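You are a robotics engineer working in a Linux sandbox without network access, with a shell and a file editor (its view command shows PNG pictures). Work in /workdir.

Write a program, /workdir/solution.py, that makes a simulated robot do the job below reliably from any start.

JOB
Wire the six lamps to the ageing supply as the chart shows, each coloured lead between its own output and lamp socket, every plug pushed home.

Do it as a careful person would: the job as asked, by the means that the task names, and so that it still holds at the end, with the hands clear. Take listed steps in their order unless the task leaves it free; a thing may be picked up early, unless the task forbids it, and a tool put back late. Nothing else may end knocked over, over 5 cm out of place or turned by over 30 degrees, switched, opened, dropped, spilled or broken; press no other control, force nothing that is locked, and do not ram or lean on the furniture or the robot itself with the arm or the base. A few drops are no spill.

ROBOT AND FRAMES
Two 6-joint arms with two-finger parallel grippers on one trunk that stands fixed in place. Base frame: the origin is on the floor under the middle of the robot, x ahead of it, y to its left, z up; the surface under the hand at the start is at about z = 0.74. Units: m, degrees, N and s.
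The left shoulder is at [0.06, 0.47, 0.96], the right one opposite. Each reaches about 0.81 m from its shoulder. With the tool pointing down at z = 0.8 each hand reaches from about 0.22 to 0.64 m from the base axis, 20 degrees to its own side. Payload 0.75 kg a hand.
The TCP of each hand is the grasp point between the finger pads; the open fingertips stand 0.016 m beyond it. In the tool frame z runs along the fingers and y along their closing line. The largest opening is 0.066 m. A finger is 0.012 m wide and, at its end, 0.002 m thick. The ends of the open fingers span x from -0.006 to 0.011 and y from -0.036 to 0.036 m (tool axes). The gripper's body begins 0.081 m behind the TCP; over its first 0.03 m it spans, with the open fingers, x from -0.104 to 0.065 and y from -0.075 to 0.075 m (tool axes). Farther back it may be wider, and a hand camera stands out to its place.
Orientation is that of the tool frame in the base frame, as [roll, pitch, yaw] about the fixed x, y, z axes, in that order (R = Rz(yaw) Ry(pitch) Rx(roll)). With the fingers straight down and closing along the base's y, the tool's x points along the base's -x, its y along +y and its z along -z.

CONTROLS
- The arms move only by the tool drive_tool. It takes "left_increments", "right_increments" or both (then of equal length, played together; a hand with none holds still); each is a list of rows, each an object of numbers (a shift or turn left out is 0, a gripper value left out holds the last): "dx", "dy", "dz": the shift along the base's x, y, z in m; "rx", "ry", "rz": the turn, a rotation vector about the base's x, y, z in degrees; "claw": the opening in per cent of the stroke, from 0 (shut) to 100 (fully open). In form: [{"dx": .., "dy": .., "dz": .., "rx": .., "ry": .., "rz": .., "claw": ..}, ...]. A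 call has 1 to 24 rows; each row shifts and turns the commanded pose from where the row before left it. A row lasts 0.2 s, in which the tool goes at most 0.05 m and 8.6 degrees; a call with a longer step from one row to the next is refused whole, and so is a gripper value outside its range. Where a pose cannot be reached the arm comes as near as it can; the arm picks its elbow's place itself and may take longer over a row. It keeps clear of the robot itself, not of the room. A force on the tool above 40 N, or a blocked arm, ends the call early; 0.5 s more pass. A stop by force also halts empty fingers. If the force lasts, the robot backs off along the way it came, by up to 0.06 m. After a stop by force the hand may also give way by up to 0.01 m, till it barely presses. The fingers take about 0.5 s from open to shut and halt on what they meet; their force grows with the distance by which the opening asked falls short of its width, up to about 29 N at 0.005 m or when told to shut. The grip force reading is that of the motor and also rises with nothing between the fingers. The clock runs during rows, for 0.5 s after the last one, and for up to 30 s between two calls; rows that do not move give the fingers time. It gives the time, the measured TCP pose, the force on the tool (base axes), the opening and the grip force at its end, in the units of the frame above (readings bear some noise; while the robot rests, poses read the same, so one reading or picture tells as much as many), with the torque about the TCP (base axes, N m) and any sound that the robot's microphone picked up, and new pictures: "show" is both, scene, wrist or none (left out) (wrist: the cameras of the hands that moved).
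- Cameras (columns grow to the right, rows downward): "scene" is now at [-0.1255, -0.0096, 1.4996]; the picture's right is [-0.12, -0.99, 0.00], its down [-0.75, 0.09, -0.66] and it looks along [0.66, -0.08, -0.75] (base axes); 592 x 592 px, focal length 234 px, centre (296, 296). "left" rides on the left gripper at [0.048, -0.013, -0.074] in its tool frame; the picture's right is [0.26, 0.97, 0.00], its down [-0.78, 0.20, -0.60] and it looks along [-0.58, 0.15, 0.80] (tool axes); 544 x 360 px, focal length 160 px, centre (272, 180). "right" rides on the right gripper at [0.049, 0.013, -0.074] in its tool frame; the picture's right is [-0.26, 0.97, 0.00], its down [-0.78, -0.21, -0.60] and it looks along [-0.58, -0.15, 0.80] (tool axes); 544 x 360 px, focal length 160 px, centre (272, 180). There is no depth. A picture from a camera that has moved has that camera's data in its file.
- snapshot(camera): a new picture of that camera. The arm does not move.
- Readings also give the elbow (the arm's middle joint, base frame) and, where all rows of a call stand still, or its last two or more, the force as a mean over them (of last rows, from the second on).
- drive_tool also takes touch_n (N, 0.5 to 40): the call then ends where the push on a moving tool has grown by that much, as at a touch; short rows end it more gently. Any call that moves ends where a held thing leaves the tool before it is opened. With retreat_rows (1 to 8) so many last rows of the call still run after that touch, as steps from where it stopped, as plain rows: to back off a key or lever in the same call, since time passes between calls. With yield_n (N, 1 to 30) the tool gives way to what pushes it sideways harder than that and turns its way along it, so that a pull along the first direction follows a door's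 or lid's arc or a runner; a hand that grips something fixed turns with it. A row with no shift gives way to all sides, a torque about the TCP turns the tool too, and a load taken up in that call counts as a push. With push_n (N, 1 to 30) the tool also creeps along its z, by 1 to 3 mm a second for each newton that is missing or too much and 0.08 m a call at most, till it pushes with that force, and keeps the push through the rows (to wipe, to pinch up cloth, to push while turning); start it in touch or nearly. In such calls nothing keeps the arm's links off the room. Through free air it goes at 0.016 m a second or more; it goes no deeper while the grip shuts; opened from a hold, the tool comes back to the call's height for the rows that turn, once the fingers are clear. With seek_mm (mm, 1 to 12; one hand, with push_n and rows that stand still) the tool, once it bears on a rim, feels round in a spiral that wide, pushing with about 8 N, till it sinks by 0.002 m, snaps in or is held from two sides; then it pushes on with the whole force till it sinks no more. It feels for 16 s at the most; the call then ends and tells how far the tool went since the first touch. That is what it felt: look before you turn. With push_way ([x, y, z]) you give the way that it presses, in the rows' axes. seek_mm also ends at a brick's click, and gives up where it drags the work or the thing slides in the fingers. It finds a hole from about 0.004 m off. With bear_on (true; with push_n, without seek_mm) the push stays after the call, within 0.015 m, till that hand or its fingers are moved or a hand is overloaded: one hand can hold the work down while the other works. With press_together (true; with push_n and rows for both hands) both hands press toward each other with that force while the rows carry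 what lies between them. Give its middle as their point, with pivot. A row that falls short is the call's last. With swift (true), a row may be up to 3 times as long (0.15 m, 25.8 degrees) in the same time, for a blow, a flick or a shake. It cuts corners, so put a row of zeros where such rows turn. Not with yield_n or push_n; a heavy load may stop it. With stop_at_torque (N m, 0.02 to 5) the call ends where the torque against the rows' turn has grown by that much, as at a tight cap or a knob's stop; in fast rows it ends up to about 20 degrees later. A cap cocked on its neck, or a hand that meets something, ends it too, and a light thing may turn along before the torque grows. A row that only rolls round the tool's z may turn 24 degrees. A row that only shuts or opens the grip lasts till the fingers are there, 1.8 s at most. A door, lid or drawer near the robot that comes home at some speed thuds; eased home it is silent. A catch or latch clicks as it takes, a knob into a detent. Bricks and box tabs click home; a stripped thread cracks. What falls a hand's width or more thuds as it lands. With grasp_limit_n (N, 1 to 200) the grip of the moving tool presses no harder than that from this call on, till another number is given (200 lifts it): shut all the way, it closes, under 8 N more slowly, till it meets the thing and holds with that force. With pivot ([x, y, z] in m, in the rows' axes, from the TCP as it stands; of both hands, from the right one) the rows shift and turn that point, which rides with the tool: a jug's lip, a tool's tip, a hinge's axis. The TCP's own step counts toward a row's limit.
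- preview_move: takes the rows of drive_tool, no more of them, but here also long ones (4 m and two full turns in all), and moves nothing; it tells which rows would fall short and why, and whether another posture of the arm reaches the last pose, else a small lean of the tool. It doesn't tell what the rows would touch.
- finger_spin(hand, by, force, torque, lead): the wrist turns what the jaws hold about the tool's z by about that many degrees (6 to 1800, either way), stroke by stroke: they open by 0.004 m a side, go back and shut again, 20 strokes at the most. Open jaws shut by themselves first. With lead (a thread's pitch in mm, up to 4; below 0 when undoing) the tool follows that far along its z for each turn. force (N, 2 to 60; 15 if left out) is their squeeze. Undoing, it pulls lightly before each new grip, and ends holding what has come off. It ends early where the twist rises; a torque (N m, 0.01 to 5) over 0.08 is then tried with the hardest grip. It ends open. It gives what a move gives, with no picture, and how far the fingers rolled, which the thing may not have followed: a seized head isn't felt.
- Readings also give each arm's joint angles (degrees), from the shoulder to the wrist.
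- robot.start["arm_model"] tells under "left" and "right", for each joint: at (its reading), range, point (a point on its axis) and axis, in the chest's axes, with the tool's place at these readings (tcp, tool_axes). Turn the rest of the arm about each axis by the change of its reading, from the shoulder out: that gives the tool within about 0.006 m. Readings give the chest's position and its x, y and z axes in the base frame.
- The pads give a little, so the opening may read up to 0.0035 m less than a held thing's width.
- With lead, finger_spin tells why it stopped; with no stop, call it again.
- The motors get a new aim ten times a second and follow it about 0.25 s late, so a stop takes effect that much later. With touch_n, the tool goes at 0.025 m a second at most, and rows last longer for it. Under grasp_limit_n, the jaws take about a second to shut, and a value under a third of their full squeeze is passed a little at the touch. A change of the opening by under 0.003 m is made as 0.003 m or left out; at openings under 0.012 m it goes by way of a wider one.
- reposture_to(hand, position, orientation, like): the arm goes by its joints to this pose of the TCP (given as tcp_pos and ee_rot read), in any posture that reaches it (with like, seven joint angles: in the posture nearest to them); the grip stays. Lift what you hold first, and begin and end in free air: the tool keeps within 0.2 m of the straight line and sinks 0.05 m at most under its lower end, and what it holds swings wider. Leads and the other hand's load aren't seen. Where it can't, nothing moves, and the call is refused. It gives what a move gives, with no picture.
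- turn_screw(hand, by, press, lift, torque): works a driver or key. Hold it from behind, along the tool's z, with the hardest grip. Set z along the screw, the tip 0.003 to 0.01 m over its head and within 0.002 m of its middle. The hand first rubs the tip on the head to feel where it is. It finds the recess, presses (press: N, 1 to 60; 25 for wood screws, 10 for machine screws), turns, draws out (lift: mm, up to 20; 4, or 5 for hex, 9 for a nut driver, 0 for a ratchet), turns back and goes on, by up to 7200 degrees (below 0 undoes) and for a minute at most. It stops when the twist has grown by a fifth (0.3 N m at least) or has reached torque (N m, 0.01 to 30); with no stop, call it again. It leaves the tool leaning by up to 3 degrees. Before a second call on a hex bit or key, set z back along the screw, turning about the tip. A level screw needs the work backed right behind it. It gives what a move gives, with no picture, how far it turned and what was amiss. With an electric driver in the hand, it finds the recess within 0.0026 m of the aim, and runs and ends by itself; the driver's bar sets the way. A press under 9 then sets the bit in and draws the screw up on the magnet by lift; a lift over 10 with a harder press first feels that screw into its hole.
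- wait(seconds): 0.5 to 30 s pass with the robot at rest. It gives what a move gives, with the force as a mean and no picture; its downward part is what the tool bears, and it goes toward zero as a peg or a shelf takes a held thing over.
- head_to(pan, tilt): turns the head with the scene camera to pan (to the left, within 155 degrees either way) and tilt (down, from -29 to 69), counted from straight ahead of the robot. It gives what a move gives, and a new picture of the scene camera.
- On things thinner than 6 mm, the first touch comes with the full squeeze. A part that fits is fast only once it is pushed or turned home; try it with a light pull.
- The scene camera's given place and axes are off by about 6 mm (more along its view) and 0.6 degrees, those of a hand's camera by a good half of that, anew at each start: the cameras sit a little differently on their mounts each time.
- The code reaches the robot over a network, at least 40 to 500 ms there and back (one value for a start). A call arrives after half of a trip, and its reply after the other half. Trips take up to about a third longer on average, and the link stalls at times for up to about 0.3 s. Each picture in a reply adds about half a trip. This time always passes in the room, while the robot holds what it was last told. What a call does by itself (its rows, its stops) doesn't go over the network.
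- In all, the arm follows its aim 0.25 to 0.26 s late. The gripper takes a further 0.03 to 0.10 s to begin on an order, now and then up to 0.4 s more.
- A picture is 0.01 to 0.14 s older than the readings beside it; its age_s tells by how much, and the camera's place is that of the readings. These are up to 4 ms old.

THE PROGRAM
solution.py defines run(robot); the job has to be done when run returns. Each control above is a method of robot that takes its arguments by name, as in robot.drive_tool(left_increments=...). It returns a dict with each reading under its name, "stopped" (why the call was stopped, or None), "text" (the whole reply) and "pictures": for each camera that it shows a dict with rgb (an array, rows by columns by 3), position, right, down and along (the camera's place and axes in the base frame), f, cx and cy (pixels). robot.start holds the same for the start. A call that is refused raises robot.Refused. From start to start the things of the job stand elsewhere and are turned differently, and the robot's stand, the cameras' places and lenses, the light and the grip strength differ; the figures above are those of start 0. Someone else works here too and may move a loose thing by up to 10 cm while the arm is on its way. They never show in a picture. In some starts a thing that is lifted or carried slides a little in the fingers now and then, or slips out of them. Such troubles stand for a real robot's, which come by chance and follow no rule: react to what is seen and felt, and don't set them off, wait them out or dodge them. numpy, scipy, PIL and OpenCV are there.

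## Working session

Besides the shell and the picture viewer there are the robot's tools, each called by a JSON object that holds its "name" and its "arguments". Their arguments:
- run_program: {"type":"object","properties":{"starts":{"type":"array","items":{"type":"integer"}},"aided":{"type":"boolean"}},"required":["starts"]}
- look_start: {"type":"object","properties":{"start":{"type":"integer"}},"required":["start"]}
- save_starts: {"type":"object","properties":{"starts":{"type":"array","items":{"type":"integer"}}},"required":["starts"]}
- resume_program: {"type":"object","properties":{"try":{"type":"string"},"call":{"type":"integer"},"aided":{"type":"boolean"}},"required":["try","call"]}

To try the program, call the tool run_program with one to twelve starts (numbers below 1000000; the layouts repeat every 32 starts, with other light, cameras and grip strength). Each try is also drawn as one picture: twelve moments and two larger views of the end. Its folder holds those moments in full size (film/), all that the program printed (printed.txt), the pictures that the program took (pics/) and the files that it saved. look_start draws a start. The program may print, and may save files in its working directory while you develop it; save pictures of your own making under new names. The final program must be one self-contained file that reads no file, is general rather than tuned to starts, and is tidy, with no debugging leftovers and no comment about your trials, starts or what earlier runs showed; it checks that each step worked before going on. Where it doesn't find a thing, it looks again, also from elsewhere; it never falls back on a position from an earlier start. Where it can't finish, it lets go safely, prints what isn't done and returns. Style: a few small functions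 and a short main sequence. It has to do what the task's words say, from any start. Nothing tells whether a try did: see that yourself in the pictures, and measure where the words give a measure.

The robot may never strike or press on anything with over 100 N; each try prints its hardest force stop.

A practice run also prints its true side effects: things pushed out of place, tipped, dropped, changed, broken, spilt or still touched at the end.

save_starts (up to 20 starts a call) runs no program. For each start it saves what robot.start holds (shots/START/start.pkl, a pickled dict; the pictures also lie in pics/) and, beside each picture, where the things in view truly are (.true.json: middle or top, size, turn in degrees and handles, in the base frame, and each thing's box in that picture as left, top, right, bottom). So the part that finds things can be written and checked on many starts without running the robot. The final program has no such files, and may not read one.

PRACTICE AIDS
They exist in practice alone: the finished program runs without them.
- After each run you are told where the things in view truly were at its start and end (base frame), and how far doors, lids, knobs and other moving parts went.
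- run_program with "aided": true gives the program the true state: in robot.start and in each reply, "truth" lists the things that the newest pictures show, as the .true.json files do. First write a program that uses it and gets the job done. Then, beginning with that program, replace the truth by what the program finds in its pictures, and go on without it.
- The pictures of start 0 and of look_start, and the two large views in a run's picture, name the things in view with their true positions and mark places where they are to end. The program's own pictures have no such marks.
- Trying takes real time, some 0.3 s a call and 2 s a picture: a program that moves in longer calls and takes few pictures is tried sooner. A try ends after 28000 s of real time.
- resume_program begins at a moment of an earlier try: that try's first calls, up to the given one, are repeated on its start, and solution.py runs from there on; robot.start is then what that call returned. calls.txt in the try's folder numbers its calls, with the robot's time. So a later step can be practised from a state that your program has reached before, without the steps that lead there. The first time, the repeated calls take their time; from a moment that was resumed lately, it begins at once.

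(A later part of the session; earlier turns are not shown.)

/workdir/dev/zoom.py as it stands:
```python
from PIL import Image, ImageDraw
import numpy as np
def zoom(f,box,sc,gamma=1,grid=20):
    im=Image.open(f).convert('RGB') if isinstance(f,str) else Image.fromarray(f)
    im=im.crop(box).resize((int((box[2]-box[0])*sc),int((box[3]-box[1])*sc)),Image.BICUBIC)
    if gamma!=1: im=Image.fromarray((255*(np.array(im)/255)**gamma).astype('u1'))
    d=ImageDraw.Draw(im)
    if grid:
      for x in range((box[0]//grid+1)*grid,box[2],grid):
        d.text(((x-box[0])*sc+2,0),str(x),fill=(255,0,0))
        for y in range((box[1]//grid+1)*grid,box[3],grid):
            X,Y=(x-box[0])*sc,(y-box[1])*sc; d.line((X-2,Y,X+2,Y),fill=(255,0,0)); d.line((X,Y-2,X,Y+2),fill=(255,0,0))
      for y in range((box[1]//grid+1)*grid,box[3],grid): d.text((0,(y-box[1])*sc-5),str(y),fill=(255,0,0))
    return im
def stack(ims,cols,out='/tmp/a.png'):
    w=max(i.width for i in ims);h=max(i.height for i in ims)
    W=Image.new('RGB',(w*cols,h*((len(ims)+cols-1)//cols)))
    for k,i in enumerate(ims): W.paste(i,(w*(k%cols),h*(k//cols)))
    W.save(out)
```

```bash
cd /workdir && cat src/40_job.py dev/hook.py
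```

```text
# ---------------------------------------------------------------- the work cell

class Cell:
    """The robot, its calibrated arms and what has been plugged so far."""

    def __init__(self, robot):
        self.robot, self.plugged = robot, {}
        self.arms = [Arm(robot, name, robot.start) for name in ("left", "right")]
        self.scene = None

    def park(self, *arms):
        for arm in arms or self.arms:
            home = arm.base @ tool_pose((0.36, arm.side * 0.5, BENCH_Z + 0.26))
            if np.linalg.norm(gap(arm.pose, home)[:3]) > 0.04:
                arm.travel(home, self.plugged)

    def go(self, arm, goal):
        self.park(*[other for other in self.arms if other is not arm])
        arm.travel(goal, self.plugged)

    def fits(self, arm, tool, opening=OPENING, margin=4 * MM, but=None):
        plugged = [name for name in self.plugged if name != but]
        return clearance(tool, opening, plugged) > margin and arm.reach(tool) is not None

    def near(self, arm, place, heading=0.0, tilt=25.0):
        """A tool pose to look from, drawn towards the arm's shoulder till it is within reach."""
        shoulder = apply(arm.base, arm.pivots[1])
        for draw, less, lean in itertools.product(np.arange(0, 0.5, 0.03), (0, 10, 20), (0, -15)):
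            way = unit((shoulder - place) * [0.3, 1, 0])
            tool = tool_pose(place + draw * way, heading, tilt - less, arm.side * lean)
            if self.fits(arm, tool, FULL_OPENING, 0.012):
                return tool
        raise Trouble(f"the {arm.name} arm cannot look there")

    def survey(self):
        self.park()
        return View(self.robot.snapshot(camera="scene")["pictures"]["scene"], self.scene)

    def look(self, arm):
        """A hand camera's picture that also serves to correct the arm's calibration."""
        view = arm.look()
        arm.calibrate(view)
        return view


def find_station(cell):
    for arm in cell.arms:
        arm.move(tool_pose((0.36, arm.side * 0.5, 0.26)))
    for pan, tilt in ((0, 50), (0, 42), (12, 50), (-12, 50)):
        view = View(cell.robot.head_to(pan=pan, tilt=tilt)["pictures"]["scene"])
        station = locate_station(view)
        if station is not None:
            cell.scene = view.pose
            say("station", station[:3, 3] * 1000); note("station", station)  #DEV
            for arm in cell.arms:
                arm.base = np.linalg.inv(station)
                arm.fixed_at = arm.pose
            return
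    raise Trouble("the supply and the lamp racks were not found")


def calibrate_arm(cell, arm):
    """Show the hand camera its own fingers and the station's front from several sides."""
    mounted, fixes = False, 0
    for x, y, z, heading, tilt in 2 * [(-0.12, 0.15, 0.18, -10, 45), (-0.09, 0.03, 0.13, -20, 40),
                                       (-0.09, 0.32, 0.15, -20, 30), (-0.07, 0.2, 0.11, 15, 30)]:
        cell.go(arm, cell.near(arm, (x, arm.side * y, z), arm.side * heading, tilt))
        if not mounted:
            view = arm.look()
            view.pose = arm.mount
            mounted = fit_mount(view, arm.opening)
            arm.mount = view.pose if mounted else arm.mount
            say("mount", mounted)  #DEV
        fixes += mounted and arm.calibrate(arm.look())
        if fixes == 4:
            return
    raise Trouble(f"the {arm.name} hand camera could not be calibrated")


# ---------------------------------------------------------------- seeing plugs

ON_BENCH = spread(np.array([5, 5, 2]), np.array([8, 4, 10]))
IN_HAND = spread(np.array([2, 0.6, 1.5]), np.array([2, 5, 1.5]))
IN_SOCKET = spread(np.array([4, 0.3, 0.3]), np.array([12, 1, 1]))


def seat_of(socket, roll=0.0):
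    return frame((0, SOCKET_Y[socket], SOCKET_Z)) @ turned("x", roll)


def hide_plugged(cell, view):
    for socket in cell.plugged:
        corners = view.project(apply(seat_of(socket), np.vstack(PLUG_PARTS) * [1.2, 1.3, 1.3]))
        cv2.fillConvexPoly(view.hidden, cv2.convexHull(corners.astype(np.int32)), 1)
    return view


def loose_plugs(view, colour, guesses=()):
    """The plugs that a hand camera's picture confirms, each with the share of its outline seen."""
    starts = [plug for _, plug in search_plugs(view, colour, 3)]
    starts += [plug @ frame((-27 * MM, 0, 0)) @ turned("z", 180) for plug in starts]
    found = []
    for plug, share in sorted((fit_plug(view, colour, start, ON_BENCH) for start in [*guesses, *starts]),
                              key=lambda fit: -fit[1]):
        if share > 0.6 and all(distance(plug, other) > 11 * MM for _, other in found):
            found.append((share, plug))
    return found


def distance(plug, other):
    return np.linalg.norm(middle_of(plug) - middle_of(other))


def sight_plug(cell, arm, colour, guess):
    """The plug nearest to the guess, as the hand camera sees it now."""
    found = loose_plugs(hide_plugged(cell, cell.look(arm)), colour, [guess])
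    say("sight", *[f"{s:.2f}{pm(p)}" for s, p in found])  #DEV
    if not found:
        raise Trouble(f"no {colour} plug lies there")
    return min(found, key=lambda f: distance(f[1], guess) - 0.05 * f[0])[1]


def sight_held(cell, arm, colour, held):
    """The held plug's pose on the tool, which may have slid or turned since it was last seen."""
    view = cell.look(arm)
    view.hidden = finger_mask(view, np.linalg.inv(arm.pose) @ view.pose, arm.opening, (-arm.side,))
    plug, share = fit_plug(view, colour, arm.pose @ held, IN_HAND)
    if share < 0.7:
        for x, z, pitch in itertools.product((0, -5, 5), (0, -3, 3), (0, -15, 15, -30)):
            start = frame((x * MM - 12 * MM, 0, z * MM)) @ turned("y", pitch) @ frame((12 * MM, 0, 0))
            other, more = fit_plug(view, colour, arm.pose @ held @ start, IN_HAND)
            plug, share = (other, more) if more > share + 0.05 else (plug, share)
    say("held", pm(np.linalg.inv(HELD) @ np.linalg.inv(arm.pose) @ plug), round(share, 2), "at", pm(plug))  #DEV
    if not 10 * MM < arm.opening < 13.5 * MM or share < 0.5:
        raise Trouble(f"the {colour} plug is not held properly")
    return np.linalg.inv(arm.pose) @ plug


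def seated_depth(cell, arm, colour, socket):
    """How far the plug's front is from the panel (negative), or None if it is not in the socket."""
    view = cell.look(arm)
    plug, share = max((fit_plug(view, colour, shifted(seat_of(socket, roll), x * MM), IN_SOCKET)
                       for x in (0, -4, -8) for roll in (0, -25, 25)), key=lambda fit: fit[1])
    say("seated", socket, pm(np.linalg.inv(seat_of(socket)) @ plug), round(share, 2))  #DEV
    return plug[0, 3] if share > 0.55 else None


# ---------------------------------------------------------------- choosing grips

def grip_pose(thing, style, floor=0.0):
    """The tool astride the thing's origin, with its fingertips just above the floor's height."""
    swivel, tilt, lean = style
    tool = tool_pose(thing[:3, 3], heading_of(thing) + swivel, tilt, lean)
    lowest = apply(tool, fingers_at(14 * MM))[:, 2].min()
    return tool @ frame((0, 0, (floor + 0.8 * MM - lowest) / tool[2, 2]))


def plug_grip(plug, style):
    return grip_pose(plug @ frame((-12.4 * MM, 0, 0)), style, max(middle_of(plug)[2] - LYING_Z - 1.5 * MM, 0))


def awkwardness(style):
    swivel, tilt, lean = style
    return abs((swivel + 90) % 180 - 90) / 12 + abs(tilt - 25) / 16 + (lean / 12) ** 2 + (swivel > 90) / 2


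STYLES = sorted(itertools.product((0, 15, -15, 30, -30, 180, 165, 195, 150, 210), (25, 33, 12, 0, -12),
                                  (0, 10, -10, 20, -20)), key=awkwardness)
DIRECT_STYLES = [style for style in STYLES if style[0] < 90 and style[1] >= 25]
HELD = np.linalg.inv(plug_grip(lying(0, 0, 0), (0, 25, 0))) @ lying(0, 0, 0)


def can_grip(cell, arm, tool):
    return all(cell.fits(arm, shifted(tool, z=z)) for z in (0, 0.05))


def choose_seat(cell, arm, socket, held):
    """The plug's seat, rolled so that the arm reaches it, or None."""
    for roll in (0, 10, -10, 20, -20, 30, -30):
        seat = seat_of(socket, roll)
        if cell.fits(arm, seat @ np.linalg.inv(held), margin=2 * MM, but=socket):
            return seat
    return None


def direct_grips(cell, plug, socket, styles=DIRECT_STYLES):
    """For each arm that can take the plug straight to the socket: cost, arm and style."""
    for arm in cell.arms:
        for style in styles:
            if can_grip(cell, arm, plug_grip(plug, style)):
                held = np.linalg.inv(plug_grip(plug, (0, style[1], 0))) @ plug
                seat = choose_seat(cell, arm, socket, held)
                if seat is not None:
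                    yield awkwardness(style) + 3 * abs(seat[2, 1]), arm, style
                    break


def choose_grip(cell, plug, socket):
    """The cheapest grip as cost, arm, style and whether it serves for plugging in; or None."""
    options = [(*option, True) for option in direct_grips(cell, plug, socket)]
    for arm in cell.arms:
        style = next((style for style in STYLES if can_grip(cell, arm, plug_grip(plug, style))), None)
        if style is not None:
            options.append((4 + awkwardness(style), arm, style, False))
    return min(options, key=lambda option: option[0], default=None)


# ---------------------------------------------------------------- handling plugs

def close_on(arm, tool, least, most):
    """Sink onto a grip pose and shut the fingers; checks the width of what they hold."""
    arm.move(shifted(tool, z=2 * MM), stride=0.006)
    left = arm.settle(tool, 1.5 * MM, 3)
    if abs(left[2]) < 4 * MM:
        arm.grip(0)
    say("closed", left * 1000, arm.opening, arm.force)  #DEV
    if not least < arm.opening < most:
        raise Trouble(f"the fingers hold {arm.opening / MM:.0f} mm")


def pick_plug(cell, colour, plug, socket, opening):
    """Take a plug off the bench. Returns the arm, the plug's pose on it and if it can go straight in."""
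    for _ in range(3):
        choice = choose_grip(cell, plug, socket)
        if choice is None:
            raise Trouble(f"there is no room to grip the {colour} plug")
        _, arm, style, direct = choice
        say("pick", arm.name, style, direct, pm(plug))  #DEV
        cell.go(arm, shifted(plug_grip(plug, style), z=0.05))
        arm.grip(opening)
        before, plug = plug, sight_plug(cell, arm, colour, plug)
        if distance(before, plug) < 0.025 and before[:3, 0] @ plug[:3, 0] > 0.9 \
                and can_grip(cell, arm, plug_grip(plug, style)):
            break
    else:
        raise Trouble(f"the {colour} plug could not be approached")
    arm.move(shifted(plug_grip(plug, style), z=0.018))
    before, plug = plug, sight_plug(cell, arm, colour, plug)
    if distance(before, plug) > 0.012:
        raise Trouble(f"the {colour} plug has moved")
    close_on(arm, plug_grip(plug, style), 10 * MM, 13.5 * MM)
    arm.move(shifted(arm.pose, z=0.05))
    square = plug_grip(plug, (180 * (style[0] > 90), style[1], 0))
    return arm, sight_held(cell, arm, colour, np.linalg.inv(square) @ plug), direct


def clutter(view):
    """A function that tells how much of any lead lies round places on the bench."""
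    amount = np.max([colourness(view, colour, strict=True) for colour in HUES], 0)
    around = MM * np.array([(x, y, 0) for x in range(-24, 25, 4) for y in range(-24, 25, 4)])
    return lambda places: sample(amount, view.project(places[:, None] + around)).mean(1)


def lay_down(cell, arm, colour, held, socket, scene):
    """Lay the held plug on a free spot from which it can be taken straight to the socket."""
    now = arm.pose @ held
    spots = np.array(list(itertools.product(np.arange(-0.2, -0.09, 0.02), np.arange(-0.46, 0.47, 0.03),
                                            (0, 30, -30, 60, -60))))
    places = np.c_[spots[:, :2], 0 * spots[:, 0]]
    cost = (8 * clutter(scene)(places) + 2 * np.linalg.norm(places - middle_of(now), axis=1)
            + 2 * np.abs(places[:, 1] - SOCKET_Y[socket]) + np.abs(spots[:, 2]) / 150)
    for name in (name for name in cell.plugged if cell.plugged[name] == colour):
        cost[np.hypot(places[:, 0], places[:, 1] - SOCKET_Y[name]) > 0.36] = np.inf
    order = [k for k in np.argsort(cost) if cost[k] < np.inf]
    for easy, k in itertools.product((DIRECT_STYLES[:4], None), order):
        plug = lying(*spots[k]) @ frame((13 * MM, 0, 0))
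        tool = plug @ np.linalg.inv(held)
        tool = shifted(tool, z=max(1.5 * MM - apply(tool, fingers_at(14 * MM))[:, 2].min(), MM))
        if can_grip(cell, arm, tool) and (easy is None or any(direct_grips(cell, plug, socket, easy))):
            say("lay down", spots[k], easy is None)  #DEV
            cell.go(arm, shifted(tool, z=0.05))
            arm.move(shifted(tool, z=2 * MM), stride=0.012)
            arm.settle(tool, 2 * MM, 2)
            return release(arm)
    raise Trouble(f"there is no spot for the {colour} plug")


def release(arm):
    arm.grip(OPENING)
    arm.move(arm.pose @ frame((0, 0, -0.012)), shifted(arm.pose, -0.01, 0, 0.035), stride=0.012)


def push(arm, seat, held):
    """Push the plug along its socket with rising force, then ease off."""
    force = 3
    for _ in range(16):
        depth = (arm.pose @ held)[0, 3]
        arm.press(shifted(seat, depth + 2 * MM) @ np.linalg.inv(held), force, seat[:3, 3] + (depth, 0, 0))
        say("push", force, pm(np.linalg.inv(seat) @ arm.pose @ held), arm.force)  #DEV
        if (arm.pose @ held)[0, 3] - depth < MM:
            if force >= (9 if depth < -8 * MM else 15) or np.linalg.norm(arm.force) > 32:
                break
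            force += 3
    arm.press(arm.pose, 0, seat[:3, 3])


def plug_in(cell, arm, colour, held, socket):
    """Bring the held plug to its socket and push it home; tells whether the hold allowed that."""
    def seat_for(held):
        seat = choose_seat(cell, arm, socket, held)
        if seat is None:
            raise Trouble(f"the {colour} plug has slid in the fingers")
        return seat

    cell.go(arm, shifted(seat_for(held), -0.07, 0, 0.025) @ np.linalg.inv(held))
    for y, z in MM * np.array([(0, 0), (0, 0), (0, 1.5), (1.5, 0), (-1.5, 0), (0, -1.5)]):
        held = sight_held(cell, arm, colour, held)
        arm.move(shifted(seat_for(held), -0.036, y, z) @ np.linalg.inv(held))
        held = sight_held(cell, arm, colour, held)
        seat = shifted(seat_for(held), 0, y, z)
        for x in (-0.024, -0.018, -0.014, -0.011):
            arm.move(shifted(seat, x) @ np.linalg.inv(held), stride=0.004)
            say("near", pm(np.linalg.inv(seat) @ arm.pose @ held))  #DEV
        for _ in range(3):
            push(arm, seat, held)
            if (arm.pose @ held)[0, 3] < -8 * MM:
                break
            held = sight_held(cell, arm, colour, held)
            if (arm.pose @ held)[0, 3] > -2 * MM:
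                cell.plugged[socket] = colour
                return release(arm)
        arm.move(shifted(seat, -0.045) @ np.linalg.inv(held), stride=0.01)
    raise Trouble(f"the {colour} plug does not go into socket {socket}")


def let_go(cell):
    """Set down whatever is held, open the fingers and rise clear."""
    for arm in cell.arms:
        try:
            tip = apply(arm.pose, fingers_at(14 * MM))[:, 2].min()
            if 2 * MM < arm.opening < 16 * MM and 5 * MM < tip < 0.15:
                back = min(0, -0.1 - arm.pose[0, 3])
                arm.move(shifted(arm.pose, back), shifted(arm.pose, back, 0, 8 * MM - tip), stride=0.015)
            if tip < 0.15:
                release(arm)
        except Trouble:
            arm.grip(OPENING)


# ---------------------------------------------------------------- tugging a lead

def cable_grips(view, colour, plug):
    """Poses along the cable behind a plug, each with its length from the plug and its clutter."""
    x, y = np.meshgrid(np.arange(-0.3, 0, 2 * MM), np.arange(-0.62, 0.62, 2 * MM), indexing="ij")
    places = np.stack([x, y, 0 * x + CABLE_Z], -1)
    amounts = {name: sample(colourness(view, name, strict=True) * (1 - view.hidden), view.project(places))
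               for name in HUES}
    own = amounts.pop(colour)
    others = cv2.blur(np.max(list(amounts.values()), 0), (13, 13))
    passable = cv2.dilate((own > 0.25).astype(np.uint8), np.ones((3, 3)))
    reached = (np.linalg.norm(places - middle_of(plug), axis=-1) < 15 * MM).astype(np.uint8)
    for step in range(1, 41):
        front = cv2.dilate(reached, cv2.getStructuringElement(cv2.MORPH_ELLIPSE, (7, 7))) * passable > reached
        reached[front] = 1
        if step > 5 and own[front].max(initial=0) > 0.3:
            place = places[front][own[front].argmax()]
            near = (np.linalg.norm(places - place, axis=-1) < 14 * MM) * own
            spot = places[near > 0][:, :2]
            sizes, ways = np.linalg.eigh(np.cov(spot.T, aweights=near[near > 0] ** 2))
            if sizes[1] > 3 * sizes[0]:
                heading = np.degrees(np.arctan2(ways[1, 1], ways[0, 1]))
                yield frame(place) @ turned("z", heading), 6 * MM * step, others[front][own[front].argmax()]


def choose_cable_grip(cell, view, colour, plug, arms, near=None):
    options = []
    for cable, length, crowded in cable_grips(view, colour, plug):
        for arm in arms:
            style = next((style for style in STYLES if abs(style[2]) <= 10 and awkwardness(style) < 3
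                          and can_grip(cell, arm, grip_pose(cable, style))), None)
            if style is not None:
                away = 0 if near is None else np.linalg.norm(cable[:3, 3] - near[:3, 3])
                options.append((10 * length + 30 * crowded + awkwardness(style) + 60 * away, arm, cable, style, length))
    if not options:
        raise Trouble(f"there is no room to grip the {colour} cable")
    return min(options, key=lambda option: option[0])[1:]


def tug(cell, colour, plug, scene):
    """Draw a plug that cannot be gripped into the open by its cable."""
    arm, cable, style, length = choose_cable_grip(cell, scene, colour, plug, cell.arms)
    say("tug", arm.name, pm(cable), style, length)  #DEV
    cell.go(arm, shifted(grip_pose(cable, style), z=0.05))
    arm.grip(OPENING)
    view = cell.look(arm)
    offsets = MM * np.array([[(x, y, 0) for x in range(-6, 7, 2)] for y in range(-12, 13)])
    seen = sample(colourness(view, colour, strict=True), view.project(apply(cable, offsets))).mean(1)
    if seen.max() < 0.3:
        raise Trouble(f"the {colour} cable is not there")
    cable = cable @ frame(offsets[np.convolve(seen, np.ones(3), "same").argmax(), 3])
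    arm.move(shifted(grip_pose(cable, style), z=0.018))
    close_on(arm, grip_pose(cable, style), 1.5 * MM, 7 * MM)
    start, middle = arm.pose, middle_of(plug)
    wanted = np.array([-0.13, np.clip(middle[1], -0.4, 0.4), 0])
    shifts = np.array([(x, y, 0) for x in np.arange(-0.24, -0.05, 0.02) - start[0, 3]
                       for y in np.arange(-0.16, 0.17, 0.02)])
    ends = cable[:3, 3] + shifts
    drawn = ends + unit(middle - ends) * np.minimum(np.linalg.norm(middle - ends, axis=1), length + 0.015)[:, None]
    cost = np.linalg.norm((drawn - wanted) * [1, 0.25, 0], axis=1) + 0.1 * np.linalg.norm(shifts, axis=1)
    shift = next((shifts[k] for k in np.argsort(cost) if can_grip(cell, arm, shifted(start, *shifts[k]))), None)
    say("tug by", shift)  #DEV
    if shift is not None:
        arm.move(shifted(start, z=0.02), shifted(start, *shift[:2], 0.02), shifted(start, *shift[:2], 0.005), stride=0.02)
    release(arm)


# ---------------------------------------------------------------- the job

def find_plugs(cell, colour, scene, count):
    """The loose plugs of a lead, from the scene camera or else from a sweep with the hand cameras."""
    found = [plug for score, plug in search_plugs(hide_plugged(cell, scene), colour, count) if score > 0.45]
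    say("found", colour, *[f"{s:.2f}{pm(p)[[0, 1, 5]].astype(int)}" for s, p in search_plugs(scene, colour)])  #DEV
    return found


def fill_socket(cell, colour, socket, attempt):
    """One go at getting a plug of this lead into the socket, or at least nearer to that."""
    scene = cell.survey()
    plugs = find_plugs(cell, colour, scene, 2 - list(cell.plugged.values()).count(colour))
    if not plugs:
        raise Trouble(f"no loose {colour} plug is in view")
    plugs.sort(key=lambda plug: -middle_of(plug)[0])
    for plug in plugs:
        if choose_grip(cell, plug, socket) is None:
            return tug(cell, colour, plug, scene)
    arm, held, direct = pick_plug(cell, colour, plugs[0], socket, OPENING)
    if direct and choose_seat(cell, arm, socket, held) is not None:
        plug_in(cell, arm, colour, held, socket)
        seated_depth(cell, arm, colour, socket)
    else:
        lay_down(cell, arm, colour, held, socket, scene)


def wire(cell, colour, socket):
    for attempt in range(8):
        if socket in cell.plugged:
            return
        say("=====", colour, socket, attempt)  #DEV
        try:
            fill_socket(cell, colour, socket, attempt)
        except Trouble as trouble:
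            print(f"{colour} lead, socket {socket}: {trouble}")
            say("TROUBLE", trouble)  #DEV
            let_go(cell)


def run(robot):
    cell = Cell(robot)
    find_station(cell)
    for arm in cell.arms:
        calibrate_arm(cell, arm)
    for colour, sockets in (("yellow", "2A"), ("white", "5F"), ("red", "1B"), ("orange", "6E"), ("blue", "4C"), ("green", "3D")):
        for socket in sockets:
            wire(cell, colour, socket)
    cell.survey()
    print("plugged", cell.plugged)

# ---- development logging
np.set_printoptions(precision=1, suppress=True, linewidth=200)
import pickle as _pickle, traceback as _tb, time as _time
_LOG = []
_NOTES = []
_COUNT = {}
class _Spy:
    def __init__(s, robot):
        s._r = robot; s.Refused = robot.Refused; s.start = robot.start; s._keep('start', {}, robot.start)
    def _keep(s, name, kw, r):
        k = {a: b for a, b in r.items() if a != 'pictures'}
        k['pictures'] = {}
        for c, p in (r.get('pictures') or {}).items():
            _COUNT[c] = _COUNT.get(c, -1) + 1
            p['index'] = (c, _COUNT[c]); _COUNT['last'] = p['index']
            k['pictures'][c] = {a: b for a, b in p.items() if a != 'rgb'}
        _LOG.append((name, kw, k))
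    def __getattr__(s, name):
        f = getattr(s._r, name)
        def call(**kw):
            r = f(**kw); s._keep(name, kw, r); return r
        return call
def say(*a):
    with np.printoptions(precision=2, suppress=True, linewidth=200):
        print(f'[{len(_LOG) - 1}]', *a, file=_OUT, flush=True)
_OUT = open('dev.txt', 'w')
def pm(p): return np.round(np.r_[p[:3, 3] * 1000, np.degrees(rotvec(p[:3, :3]))], 1)
def note(kind, *a):
    if kind == 'calibrate':
        arm, view, expected, shows, found, good = a
        g = gap(expected, view.pose)
        say('cal', arm.name, _COUNT['last'][1], shows.sum(), found.sum(), good, g[:3] * 1000, np.degrees(g[3:]))
        _NOTES.append((kind, _COUNT['last'], dict(pose=view.pose, expected=expected, shows=shows, found=found, tool=arm.pose, q=arm.q, mount=arm.mount, opening=arm.opening)))
    else:
        _NOTES.append((kind, _COUNT['last'], a[0]))
_run = run
def run(robot):
    spy = _Spy(robot)
    try:
        _run(spy)
    except Exception:
        _tb.print_exc(file=__import__('sys').stdout)
    finally:
        _pickle.dump((_LOG, _NOTES), open('log.pkl', 'wb'))
```

```bash
cd /workdir && cat dev/lib.py dev/show.py && ls dev runs && wc -l runs/013_start1/dev.txt
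```

```text
import sys, glob, pickle, numpy as np
from PIL import Image
sys.path.insert(0,'/workdir/dev')
from zoom import zoom, stack
np.set_printoptions(precision=2,suppress=True,linewidth=180)
exec(''.join(open(f).read() for f in sorted(glob.glob('/workdir/src/*.py'))))
def note(*a): pass
def say(*a): pass
def pm(p): return np.round(np.r_[p[:3, 3] * 1000, np.degrees(rotvec(p[:3, :3]))], 1)
class Run:
    def __init__(s,n):
        s.dir=glob.glob(f'/workdir/runs/{int(n):03d}_*')[0]
        s.log,s.notes=pickle.load(open(s.dir+'/log.pkl','rb'))
        s.files={c:sorted(glob.glob(f'{s.dir}/pics/*_{c}.png'),key=lambda f:int(f.split('/')[-1].split('_')[0])) for c in ('left','right','scene')}
        s.pics={p['index']:p for _,_,r in s.log for p in r['pictures'].values()}
        s.call={p['index']:i for i,(_,_,r) in enumerate(s.log) for p in r['pictures'].values()}
    def pic(s,ix):
        p=dict(s.pics[ix]); p['rgb']=np.array(Image.open(s.files[ix[0]][ix[1]]).convert('RGB')); return p
    def view(s,ix,pose=None): return View(s.pic(ix),pose)
def dots(view,pix,ok=None,sc=3,box=None,flip=True,rad=1.3,gamma=1):
    rgb=(255*(view.rgb/255)**gamma).astype('u1')
    im=cv2.resize(rgb,None,fx=sc,fy=sc,interpolation=cv2.INTER_CUBIC)
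    ok=np.ones(len(pix),bool) if ok is None else ok
    for (u,v),o in zip(pix,ok):
        if abs(u)<1e4 and abs(v)<1e4: cv2.circle(im,(int(u*sc*16-8),int(v*sc*16-8)),int(rad*16),(0,255,0) if o else (255,0,255),-1,cv2.LINE_AA,4)
    im=Image.fromarray(im)
    if box: im=im.crop([int(b*sc) for b in box])
    return im.rotate(180) if flip else im
class FakeRobot:
    def __init__(s,R):
        s.start=dict(R.log[0][2]); s.start['pictures']={c:R.pic((c,0)) for c in R.log[0][2]['pictures']}
def joint_moves(R,name):
    """per drive call: index, q before, commanded dq, actual dq"""
    a=Arm(FakeRobot(R),name,R.log[0][2]); out=[]
    for i,(n,kw,r) in enumerate(R.log[1:],1):
        q0=a.q.copy()
        if name+'_tcp_pos' in r: a.read(r)
        rows=kw.get(name+'_increments')
        if rows:
            p=a.chain(q0)[0]; q=q0
            for w in rows:
                st=np.array([w.get(k,0) for k in ROW_KEYS],float); st[3:]=np.radians(st[3:]); p=nudged(p,st); q=a.solve(p,q)[0]
            out.append((i,np.degrees(q0),np.degrees(q-q0),np.degrees(a.q-q0),len(rows)))
    return out
"""show.py RUN cols scale [first last] : hand pictures with the plug fits drawn"""
from lib import *
from PIL import ImageDraw
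R=Run(sys.argv[1]); cols=int(sys.argv[2]); sc=float(sys.argv[3]); lo,hi=int(sys.argv[4]),int(sys.argv[5])
box=[int(b) for b in sys.argv[6].split(',')] if len(sys.argv)>6 else (0,0,544,360)
ims=[]
for ix,call in sorted(R.call.items(),key=lambda t:t[1]):
    if not lo<=call<=hi or ix[0]=='scene': continue
    v=R.view(ix); px=[np.zeros((0,2))]; ok=[np.zeros(0,bool)]; txt=f'{call} {ix}'
    for kind,i,d in R.notes:
        if i!=ix: continue
        if kind=='fit':
            v.pose=d['pose']; p=v.project(apply(d['plug'],np.r_[plug_outline(v,d['plug'])[0],[[PIN,0,0]]])); px.append(p); ok.append(np.ones(len(p),bool)); txt+=f" {d['colour']} {d['share']:.2f}"
        if kind=='calibrate':
            p=v.project(FRONT_POINTS[d['shows']],d['pose']); px.append(p); ok.append(d['found'][d['shows']])
    im=dots(v,np.vstack(px),np.concatenate(ok),sc=sc,box=box,rad=0.4*sc**.7); ImageDraw.Draw(im).text((3,3),txt,fill=(255,255,0)); ims.append(im)
stack(ims,cols); print(len(ims))
dev:
an1.py
an2.py
an3.py
an4.py
an5.py
base.py
cal1.py
cal2.py
fithull.py
geo.py
hook.py
kin.py
lib.py
mont.py
panel.py
plugfit.py
rect.py
show.py
stations.pkl
t1.py
t10.py
t11.py
t12.py
t13.py
t14.py
t15.py
t2.py
t3.py
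t4.py
t5.py
t6.py
t7.py
t8.py
t9.py
zoom.py

runs:
003_start3
004_start0
005_start0
006_start0
007_start0
008_start0
009_start0
010_start0
011_start0
012_start1
013_start1
736 runs/013_start1/dev.txt
```

View /workdir/runs/013_start1/film.png

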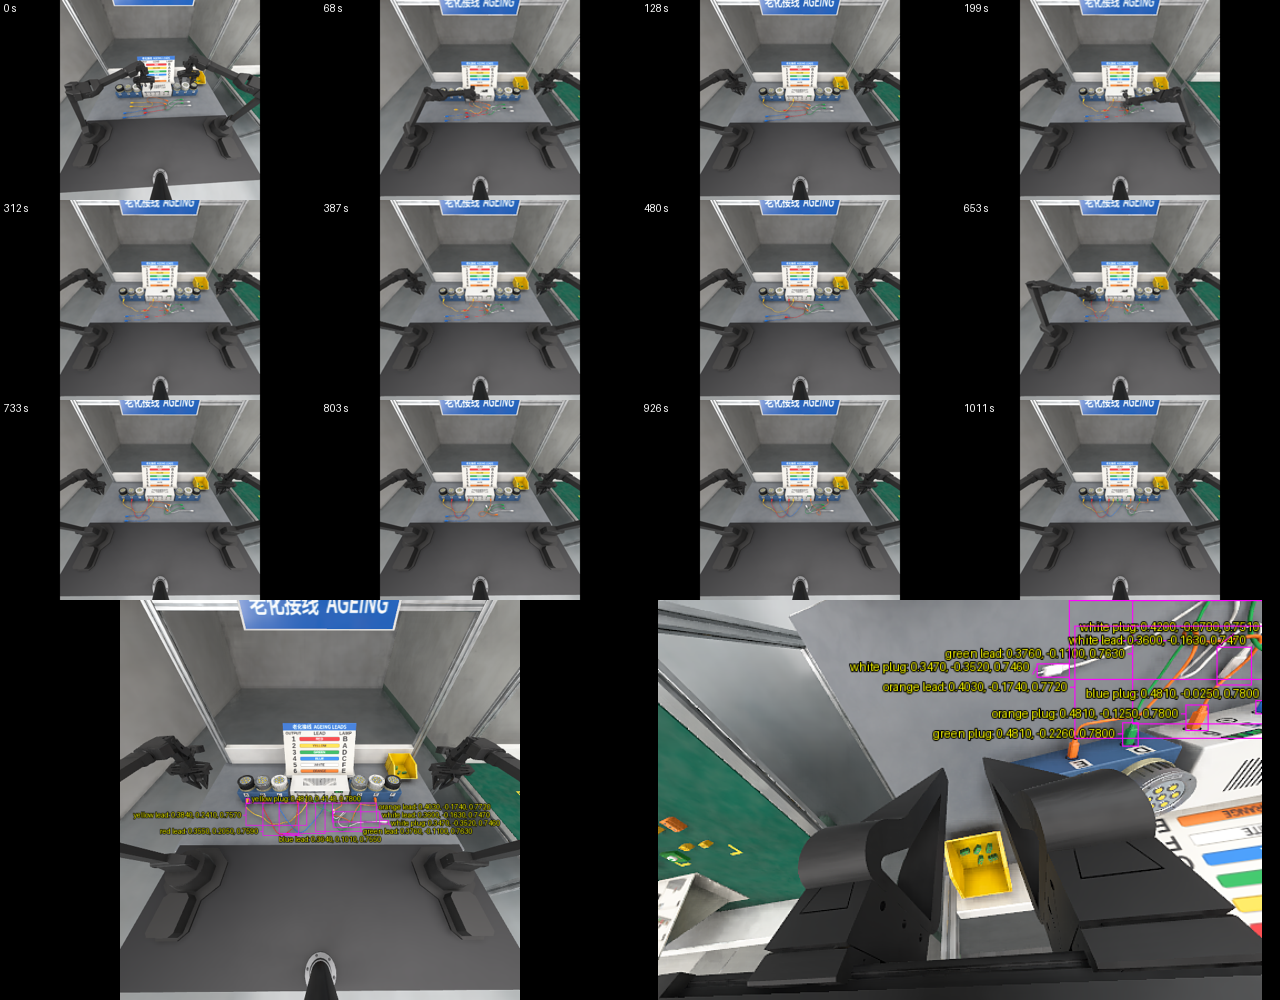

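```bash
cd /workdir && grep -v " cal \| settle\| near" runs/013_start1/dev.txt | sed -n 1,150p | cut -c1-170
```

```text
[3] station [495.   5. 740.]
[5] mount True
[15] mount True
[22] ===== yellow 2 0
[24] found yellow 1.05[-128  301   90] 0.98[-78 303  90] 0.43[-104  302   30] 0.41[-128  221  -90]
[24] pick left (0, 25, -10) True [-78.  303.    6.5   0.    0.   90. ]
[27] sight 0.93[-77.  301.    6.1   0.1   0.2  90.2] 0.64[-128.1  278.9    6.9  -15.5   16.2  -89.5]
[29] sight 0.93[-76.8 300.9   5.9  -1.1   0.1  90.1]
[32] closed [ 0.97 -0.2   0.34] 0.012 [-0.5  0.1  6.4]
[34] held [ 1.8 -0.  -2.1  0.  -0.9  0.2] 0.9 at [-77.8 300.1  52.4  -6.4  -8.6  89.9]
[36] held [ 1.9 -0.4 -1.7  1.4 -4.2 -0.3] 0.76 at [-69.8  77.6  62.5   1.   -1.5   0.1]
[38] held [ 1.9 -0.3 -1.4  0.5 -5.4 -0.1] 0.89 at [-36.2  77.1  37.5  -0.6  -1.3   0.6]
[43] push 3 [-9.1 -1.   0.2  0.2  0.1 -0.4] [-12.1   8.9   1.7]
[44] push 3 [-8.6 -1.   0.2  0.2  0.2 -0.3] [-12.7   9.6   1.9]
[45] push 6 [-7.7 -1.2  0.1  0.4  0.1 -0.4] [-15.   10.2   2.7]
[46] push 9 [-6.  -1.4  0.1  0.5 -0.1 -0.7] [-17.8   9.1   2.7]
[47] push 9 [-5.5 -1.5  0.1  0.6 -0.1 -0.7] [-21.7  11.3   2.4]
[48] push 12 [-4.8 -1.6  0.   0.6 -0.1 -0.8] [-21.2   6.6   1.1]
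[49] push 15 [-0.8 -1.   1.2  0.8 -0.6 -1.5] [-18.6   2.3  -1. ]
[50] push 15 [-0.5 -1.5  1.   0.9 -0.4 -1.2] [-27.7   8.9   1.6]
[52] held [ 2.1  0.  -1.6  0.1 -6.4  0.2] 0.78 at [-0.9 74.8 38.9  0.4 -1.3 -0.5]
[55] seated 2 [-0.2  0.1 -0.  -1.  -0.  -0.5] 0.9
[55] ===== yellow A 0
[57] found yellow 1.02[-124  279   90] 0.52[-24  82  30] 0.40[-148  273  165] 0.40[ -78   46 -142]
[57] pick left (0, 25, 0) True [-124.   279.     6.5    0.     0.    90. ]
[60] sight 0.95[-125.2  276.5    6.1   -0.2    0.7   94.4]
[62] sight 0.91[-125.4  277.4    5.5    0.4   -0.2   94.5]
[65] closed [ 0.13 -0.46  0.66] 0.0119 [ 1.8 -2.4  6.3]
[67] held [ 0.5 -0.1 -1.   0.  -0.3 -0.5] 0.77 at [-125.8  277.5   52.2    0.7    0.2   93.9]
[69] held [-0.2 -0.4 -0.6  0.2  0.4 -0.5] 0.75 at [-70.3 412.4  68.    9.7   2.3  -0.1]
[71] held [-0.4 -0.5 -0.4  0.2 -0.1 -0.6] 0.77 at [-37.9 414.4  35.7   9.8  -0.2   0.1]
[76] push 3 [-10.4   0.9   0.2   0.2   0.1   0.2] [-16.1   2.1   7.3]
[77] push 6 [-10.1   0.6  -0.2   0.    0.1   0.6] [-21.4   0.4  11.5]
[78] push 9 [-10.    0.7  -0.6   0.2   0.2   0.3] [-24.4   0.3  10.1]
[81] held [-0.6 -0.3 -1.9  0.4  0.7 -0.1] 0.76 at [-43.9 417.7  38.1  10.3   0.5   1.1]
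[83] held [-0.6 -0.3 -2.   0.5  1.   0. ] 0.79 at [-36.4 412.3  36.9   9.8   0.1  -0.3]
[88] push 3 [-9.3 -0.5  0.7  0.3 -0.2 -0.3] [-9.3  1.7  4.3]
[89] push 3 [-8.7 -0.7  0.8  0.2 -0.2 -0.2] [-12.    1.7   3.2]
[90] push 6 [-6.5 -0.4  0.7  0.4  0.  -0.4] [-14.    0.9   4.8]
[91] push 6 [-5.7 -0.7  0.6  0.3 -0.  -0.3] [-18.7   1.9   5.7]
[92] push 9 [-5.  -0.7  0.6  0.3 -0.1 -0.3] [-20.9   1.4   7.7]
[93] push 12 [-1.3 -0.6  0.7  0.6 -0.3 -0.8] [-18.3   1.2   2.5]
[94] push 12 [-0.9 -0.6  0.4  0.3  0.  -0.5] [-28.9   2.8   9.5]
[95] push 15 [-0.6 -0.7  0.6  0.4 -0.1 -0.3] [-28.7   0.9  10.1]
[97] held [-1.4 -0.2 -1.5 -0.3  0.8  0.2] 0.8 at [ -2.  413.6  39.5   9.7  -0.4  -0.3]
[100] seated A [-0.4 -0.4  0.1  5.4 -0.5 -0.2] 0.92
[100] ===== white 5 0
[102] found white 1.25[ -92 -361  -90] 1.14[-140 -365  -90] 0.58[-138 -218  -82] 0.57[ -95 -297   97]
[102] pick right (0, 25, 0) True [ -92.  -361.     6.5    0.     0.   -90. ]
[105] sight 0.95[ -94.  -363.     7.5   -0.2   -2.5  -92.7] 0.65[-145.6 -338.3    3.4   27.8   14.3   82.4]
[107] sight 0.91[ -93.9 -362.6    7.2   -0.1    1.3  -93. ]
[110] closed [-0.22  0.57  0.69] 0.0119 [-7.2 -4.8  2.6]
[112] held [ 1.1 -0.5 -0.6 -2.   8.6 -0. ] 0.72 at [ -94.7 -363.8   52.7    5.1    8.5  -92.9]
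[114] held [ 4.2  0.5  5.  -1.2 -9.7 -0.2] 0.79 at [-67.7 -77.6  66.    0.9 -17.2  -0.3]
[116] held [ 4.   0.8  5.  -0.6 -7.6  0.2] 0.75 at [-36.7 -73.2  37.3   0.5   2.4   0.4]
[121] push 3 [-12.5   1.5  -0.8  -0.    0.3   0.2] [-13.4  -7.7   2.2]
[122] push 3 [-12.4   1.6  -1.   -0.    0.3   0.2] [-17.4 -12.5   4.7]
[123] push 6 [-12.    1.8  -0.9  -0.    0.2  -0. ] [-15.7  -5.8   4.2]
[124] push 9 [-11.7   2.4  -0.8   0.    0.1   0.1] [-17.9  -4.5   3.2]
[127] held [  5.5   0.1   6.5  -0.6 -27.3   0.2] 0.74 at [-37.3 -77.6  37.    0.1 -20.3  -0.4]
[127] TROUBLE the white plug has slid in the fingers
[130] ===== white 5 1
[132] found white 1.27[-140 -361  -90] 1.25[-68 -59  22] 0.84[ -52 -125  -22] 0.66[-140 -191   90]
[132] pick right (0, 25, 0) True [-68.  -59.    6.5   0.    0.   22.5]
[135] sight 0.76[-69.1 -59.    9.4  17.    9.1  20.1]
[137] sight 0.89[-70.5 -59.7   9.6  40.3  14.6  17.1]
[142] closed [-0.47 -0.22 -0.32] 0.0169 [2.7 3.8 0. ]
[142] TROUBLE the fingers hold 17 mm
[144] ===== white 5 2
[146] found white 1.27[-140 -361  -90] 1.25[-64 -59  22] 0.76[ -54 -125  -22] 0.65[-140 -191   90]
[146] pick right (0, 25, 0) True [-64.  -59.    6.5   0.    0.   22.5]
[149] sight 0.87[-69.  -59.6   9.6  28.5  11.8  18.2]
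[151] sight 0.91[-70.2 -59.7   9.8  40.4  15.3  16.8]
[154] closed [ 0.25 -0.58  0.69] 0.0169 [-6.8 -8.4  3.1]
[154] TROUBLE the fingers hold 17 mm
[156] ===== white 5 3
[158] found white 1.27[-140 -361  -90] 1.25[-68 -59  22] 0.78[ -52 -125  -22] 0.65[-140 -215   90]
[158] pick right (0, 25, 0) True [-68.  -59.    6.5   0.    0.   22.5]
[161] sight 0.78[-68.9 -58.7  10.1 -20.9   0.6  21.5]
[163] sight 0.89[-70.2 -58.8   9.6 -43.8  -1.   23.2]
[168] closed [ 0.43 -1.15  1.7 ] 0.0169 [6.4 8.7 0.7]
[168] TROUBLE the fingers hold 17 mm
[170] ===== white 5 4
[172] found white 1.27[-140 -361  -90] 1.24[-68 -59  22] 0.86[ -48 -125  -22] 0.72[-122  -95  157]
[172] pick right (0, 25, 0) True [-68.  -59.    6.5   0.    0.   22.5]
[175] sight 0.81[-69.3 -58.2   9.6  25.   10.4  20. ]
[177] sight 0.90[-70.  -58.5   9.6  40.3  15.7  17.1]
[181] closed [-0.01  0.68 -0.17] 0.0169 [ 1.2  2.1 -0.2]
[181] TROUBLE the fingers hold 17 mm
[183] ===== white 5 5
[185] found white 1.27[-140 -361  -90] 1.22[-64 -59  22] 0.78[ -52 -125  -22] 0.70[-122  -95  157]
[185] pick right (0, 25, 0) True [-64.  -59.    6.5   0.    0.   22.5]
[188] sight 0.83[-68.9 -59.1   9.7  24.9  11.   19.2]
[190] sight 0.90[-69.8 -59.4   9.7  40.2  15.6  17. ]
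[192] closed [ 0.1  -0.01 -1.48] 0.0169 [-0.5 -0.6  4.3]
[192] TROUBLE the fingers hold 17 mm
[194] ===== white 5 6
[196] found white 1.27[-140 -361  -90] 1.25[-64 -59  22] 0.76[ -54 -125  -22] 0.64[-140 -215   90]
[196] pick right (0, 25, 0) True [-64.  -59.    6.5   0.    0.   22.5]
[199] sight 0.86[-68.5 -60.7  10.   28.2  11.4  17.4]
[201] sight 0.90[-69.  -60.9   9.6  41.1  14.7  15.5]
[206] closed [ 0.76 -2.08  1.14] 0.0169 [ 6.7  8.7 -0.1]
[206] TROUBLE the fingers hold 17 mm
[208] ===== white 5 7
[210] found white 1.27[-140 -361  -90] 1.21[-68 -59  22] 0.69[-140 -195   90] 0.66[ -54 -126  -30]
[210] pick right (0, 25, 0) True [-68.  -59.    6.5   0.    0.   22.5]
[213] sight 0.87[-68.9 -59.4   9.6  27.6  11.3  17. ]
[215] sight 0.93[-69.4 -59.5   9.5  39.8  14.2  15.4]
[218] closed [-1.09  0.88  0.48] 0.0169 [-3.3 -5.7  2.5]
[218] TROUBLE the fingers hold 17 mm
[220] ===== white F 0
[222] found white 1.27[-140 -361  -90] 1.23[-64 -59  22] 0.74[ -56 -125  -22] 0.68[-140 -195   90]
[222] pick right (0, 25, 0) True [-64.  -59.    6.5   0.    0.   22.5]
[225] sight 0.92[-67.9 -61.6   9.8 -33.5   1.2  19. ]
[227] sight 0.92[-68.8 -61.6   9.7 -47.1   0.7  20.1]
[230] closed [0.27 0.23 0.99] 0.0169 [1.  1.7 3.2]
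[230] TROUBLE the fingers hold 17 mm
[232] ===== white F 1
[234] found white 1.27[-140 -361  -90] 1.22[-64 -59  22] 0.77[ -56 -125  -22] 0.65[-140 -193   90]
[234] pick right (0, 25, 0) True [-64.  -59.    6.5   0.    0.   22.5]
[237] sight 0.81[-67.4 -61.9   9.5 -30.6   2.4  19.2]
[239] sight 0.90[-68.6 -62.    9.7 -46.6   0.7  19.9]
[243] closed [-0.39  1.14  0.41] 0.0169 [-6.5 -8.3  3.7]
[243] TROUBLE the fingers hold 17 mm
[245] ===== white F 2
[247] found white 1.27[-140 -361  -90] 1.22[-66 -63  22] 0.68[-140 -215   90] 0.64[-160 -171  -90]
[247] pick right (0, 25, 0) True [-66.  -63.    6.5   0.    0.   22.5]
[250] sight 0.75[-65.7 -64.    8.6 -21.8   1.3  17.2]
[252] sight 0.93[-67.8 -64.2   9.7 -43.5   1.1  19.3]
[255] closed [ 0.87 -0.04 -0.08] 0.0169 [1.7 2.9 3.7]
[255] TROUBLE the fingers hold 17 mm
[257] ===== white F 3
[259] found white 1.27[-140 -361  -90] 1.21[-59 -64  15] 0.64[-140 -193   90] 0.64[ -46 -129  -22]
[259] pick right (0, 25, 0) True [-59.4 -64.6   6.5   0.    0.   15. ]
[262] sight 0.73[-66.5 -63.7  10.7  16.2   9.4  15.9]
[264] sight 0.92[-67.5 -64.1   9.7  39.1  13.2  13.4]
[269] closed [-0.35  1.36  0.34] 0.0169 [4.7 5.8 0.6]
[269] TROUBLE the fingers hold 17 mm
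[271] ===== white F 4
[273] found white 1.27[-140 -361  -90] 1.22[-64 -63  22] 0.65[-160 -171  -90] 0.64[-140 -215   90]
[273] pick right (0, 25, 0) True [-64.  -63.    6.5   0.    0.   22.5]
[276] sight 0.80[-66.4 -66.1   9.6 -27.5   1.4  16.7]
[278] sight 0.92[-67.1 -66.    9.4 -42.5   2.1  18.1]
[283] closed [0.18 0.74 0.92] 0.0169 [-5.5 -6.6  4.4]
[283] TROUBLE the fingers hold 17 mm
[285] ===== white F 5
[287] found white 1.27[-140 -361  -90] 1.23[-64 -63  22] 0.70[ -46 -129  -22] 0.65[-140 -215   90]
[287] pick right (0, 25, 0) True [-64.  -63.    6.5   0.    0.   22.5]
[290] sight 0.76[-65.6 -65.6   9.3  16.5  11.   14.7] 0.61[ -69.8 -121.7    3.7   12.2  -15.1  159.1]
[292] sight 0.90[-67.5 -66.1   9.9  38.7  13.2  12.4]
```

```bash
cd /workdir/dev && python3 show.py 13 3 3 108 128 190,90,350,250 && cp /tmp/a.png /tmp/b.png && python3 show.py 13 3 3 33 56 190,90,350,250
```

```text
4
5
```

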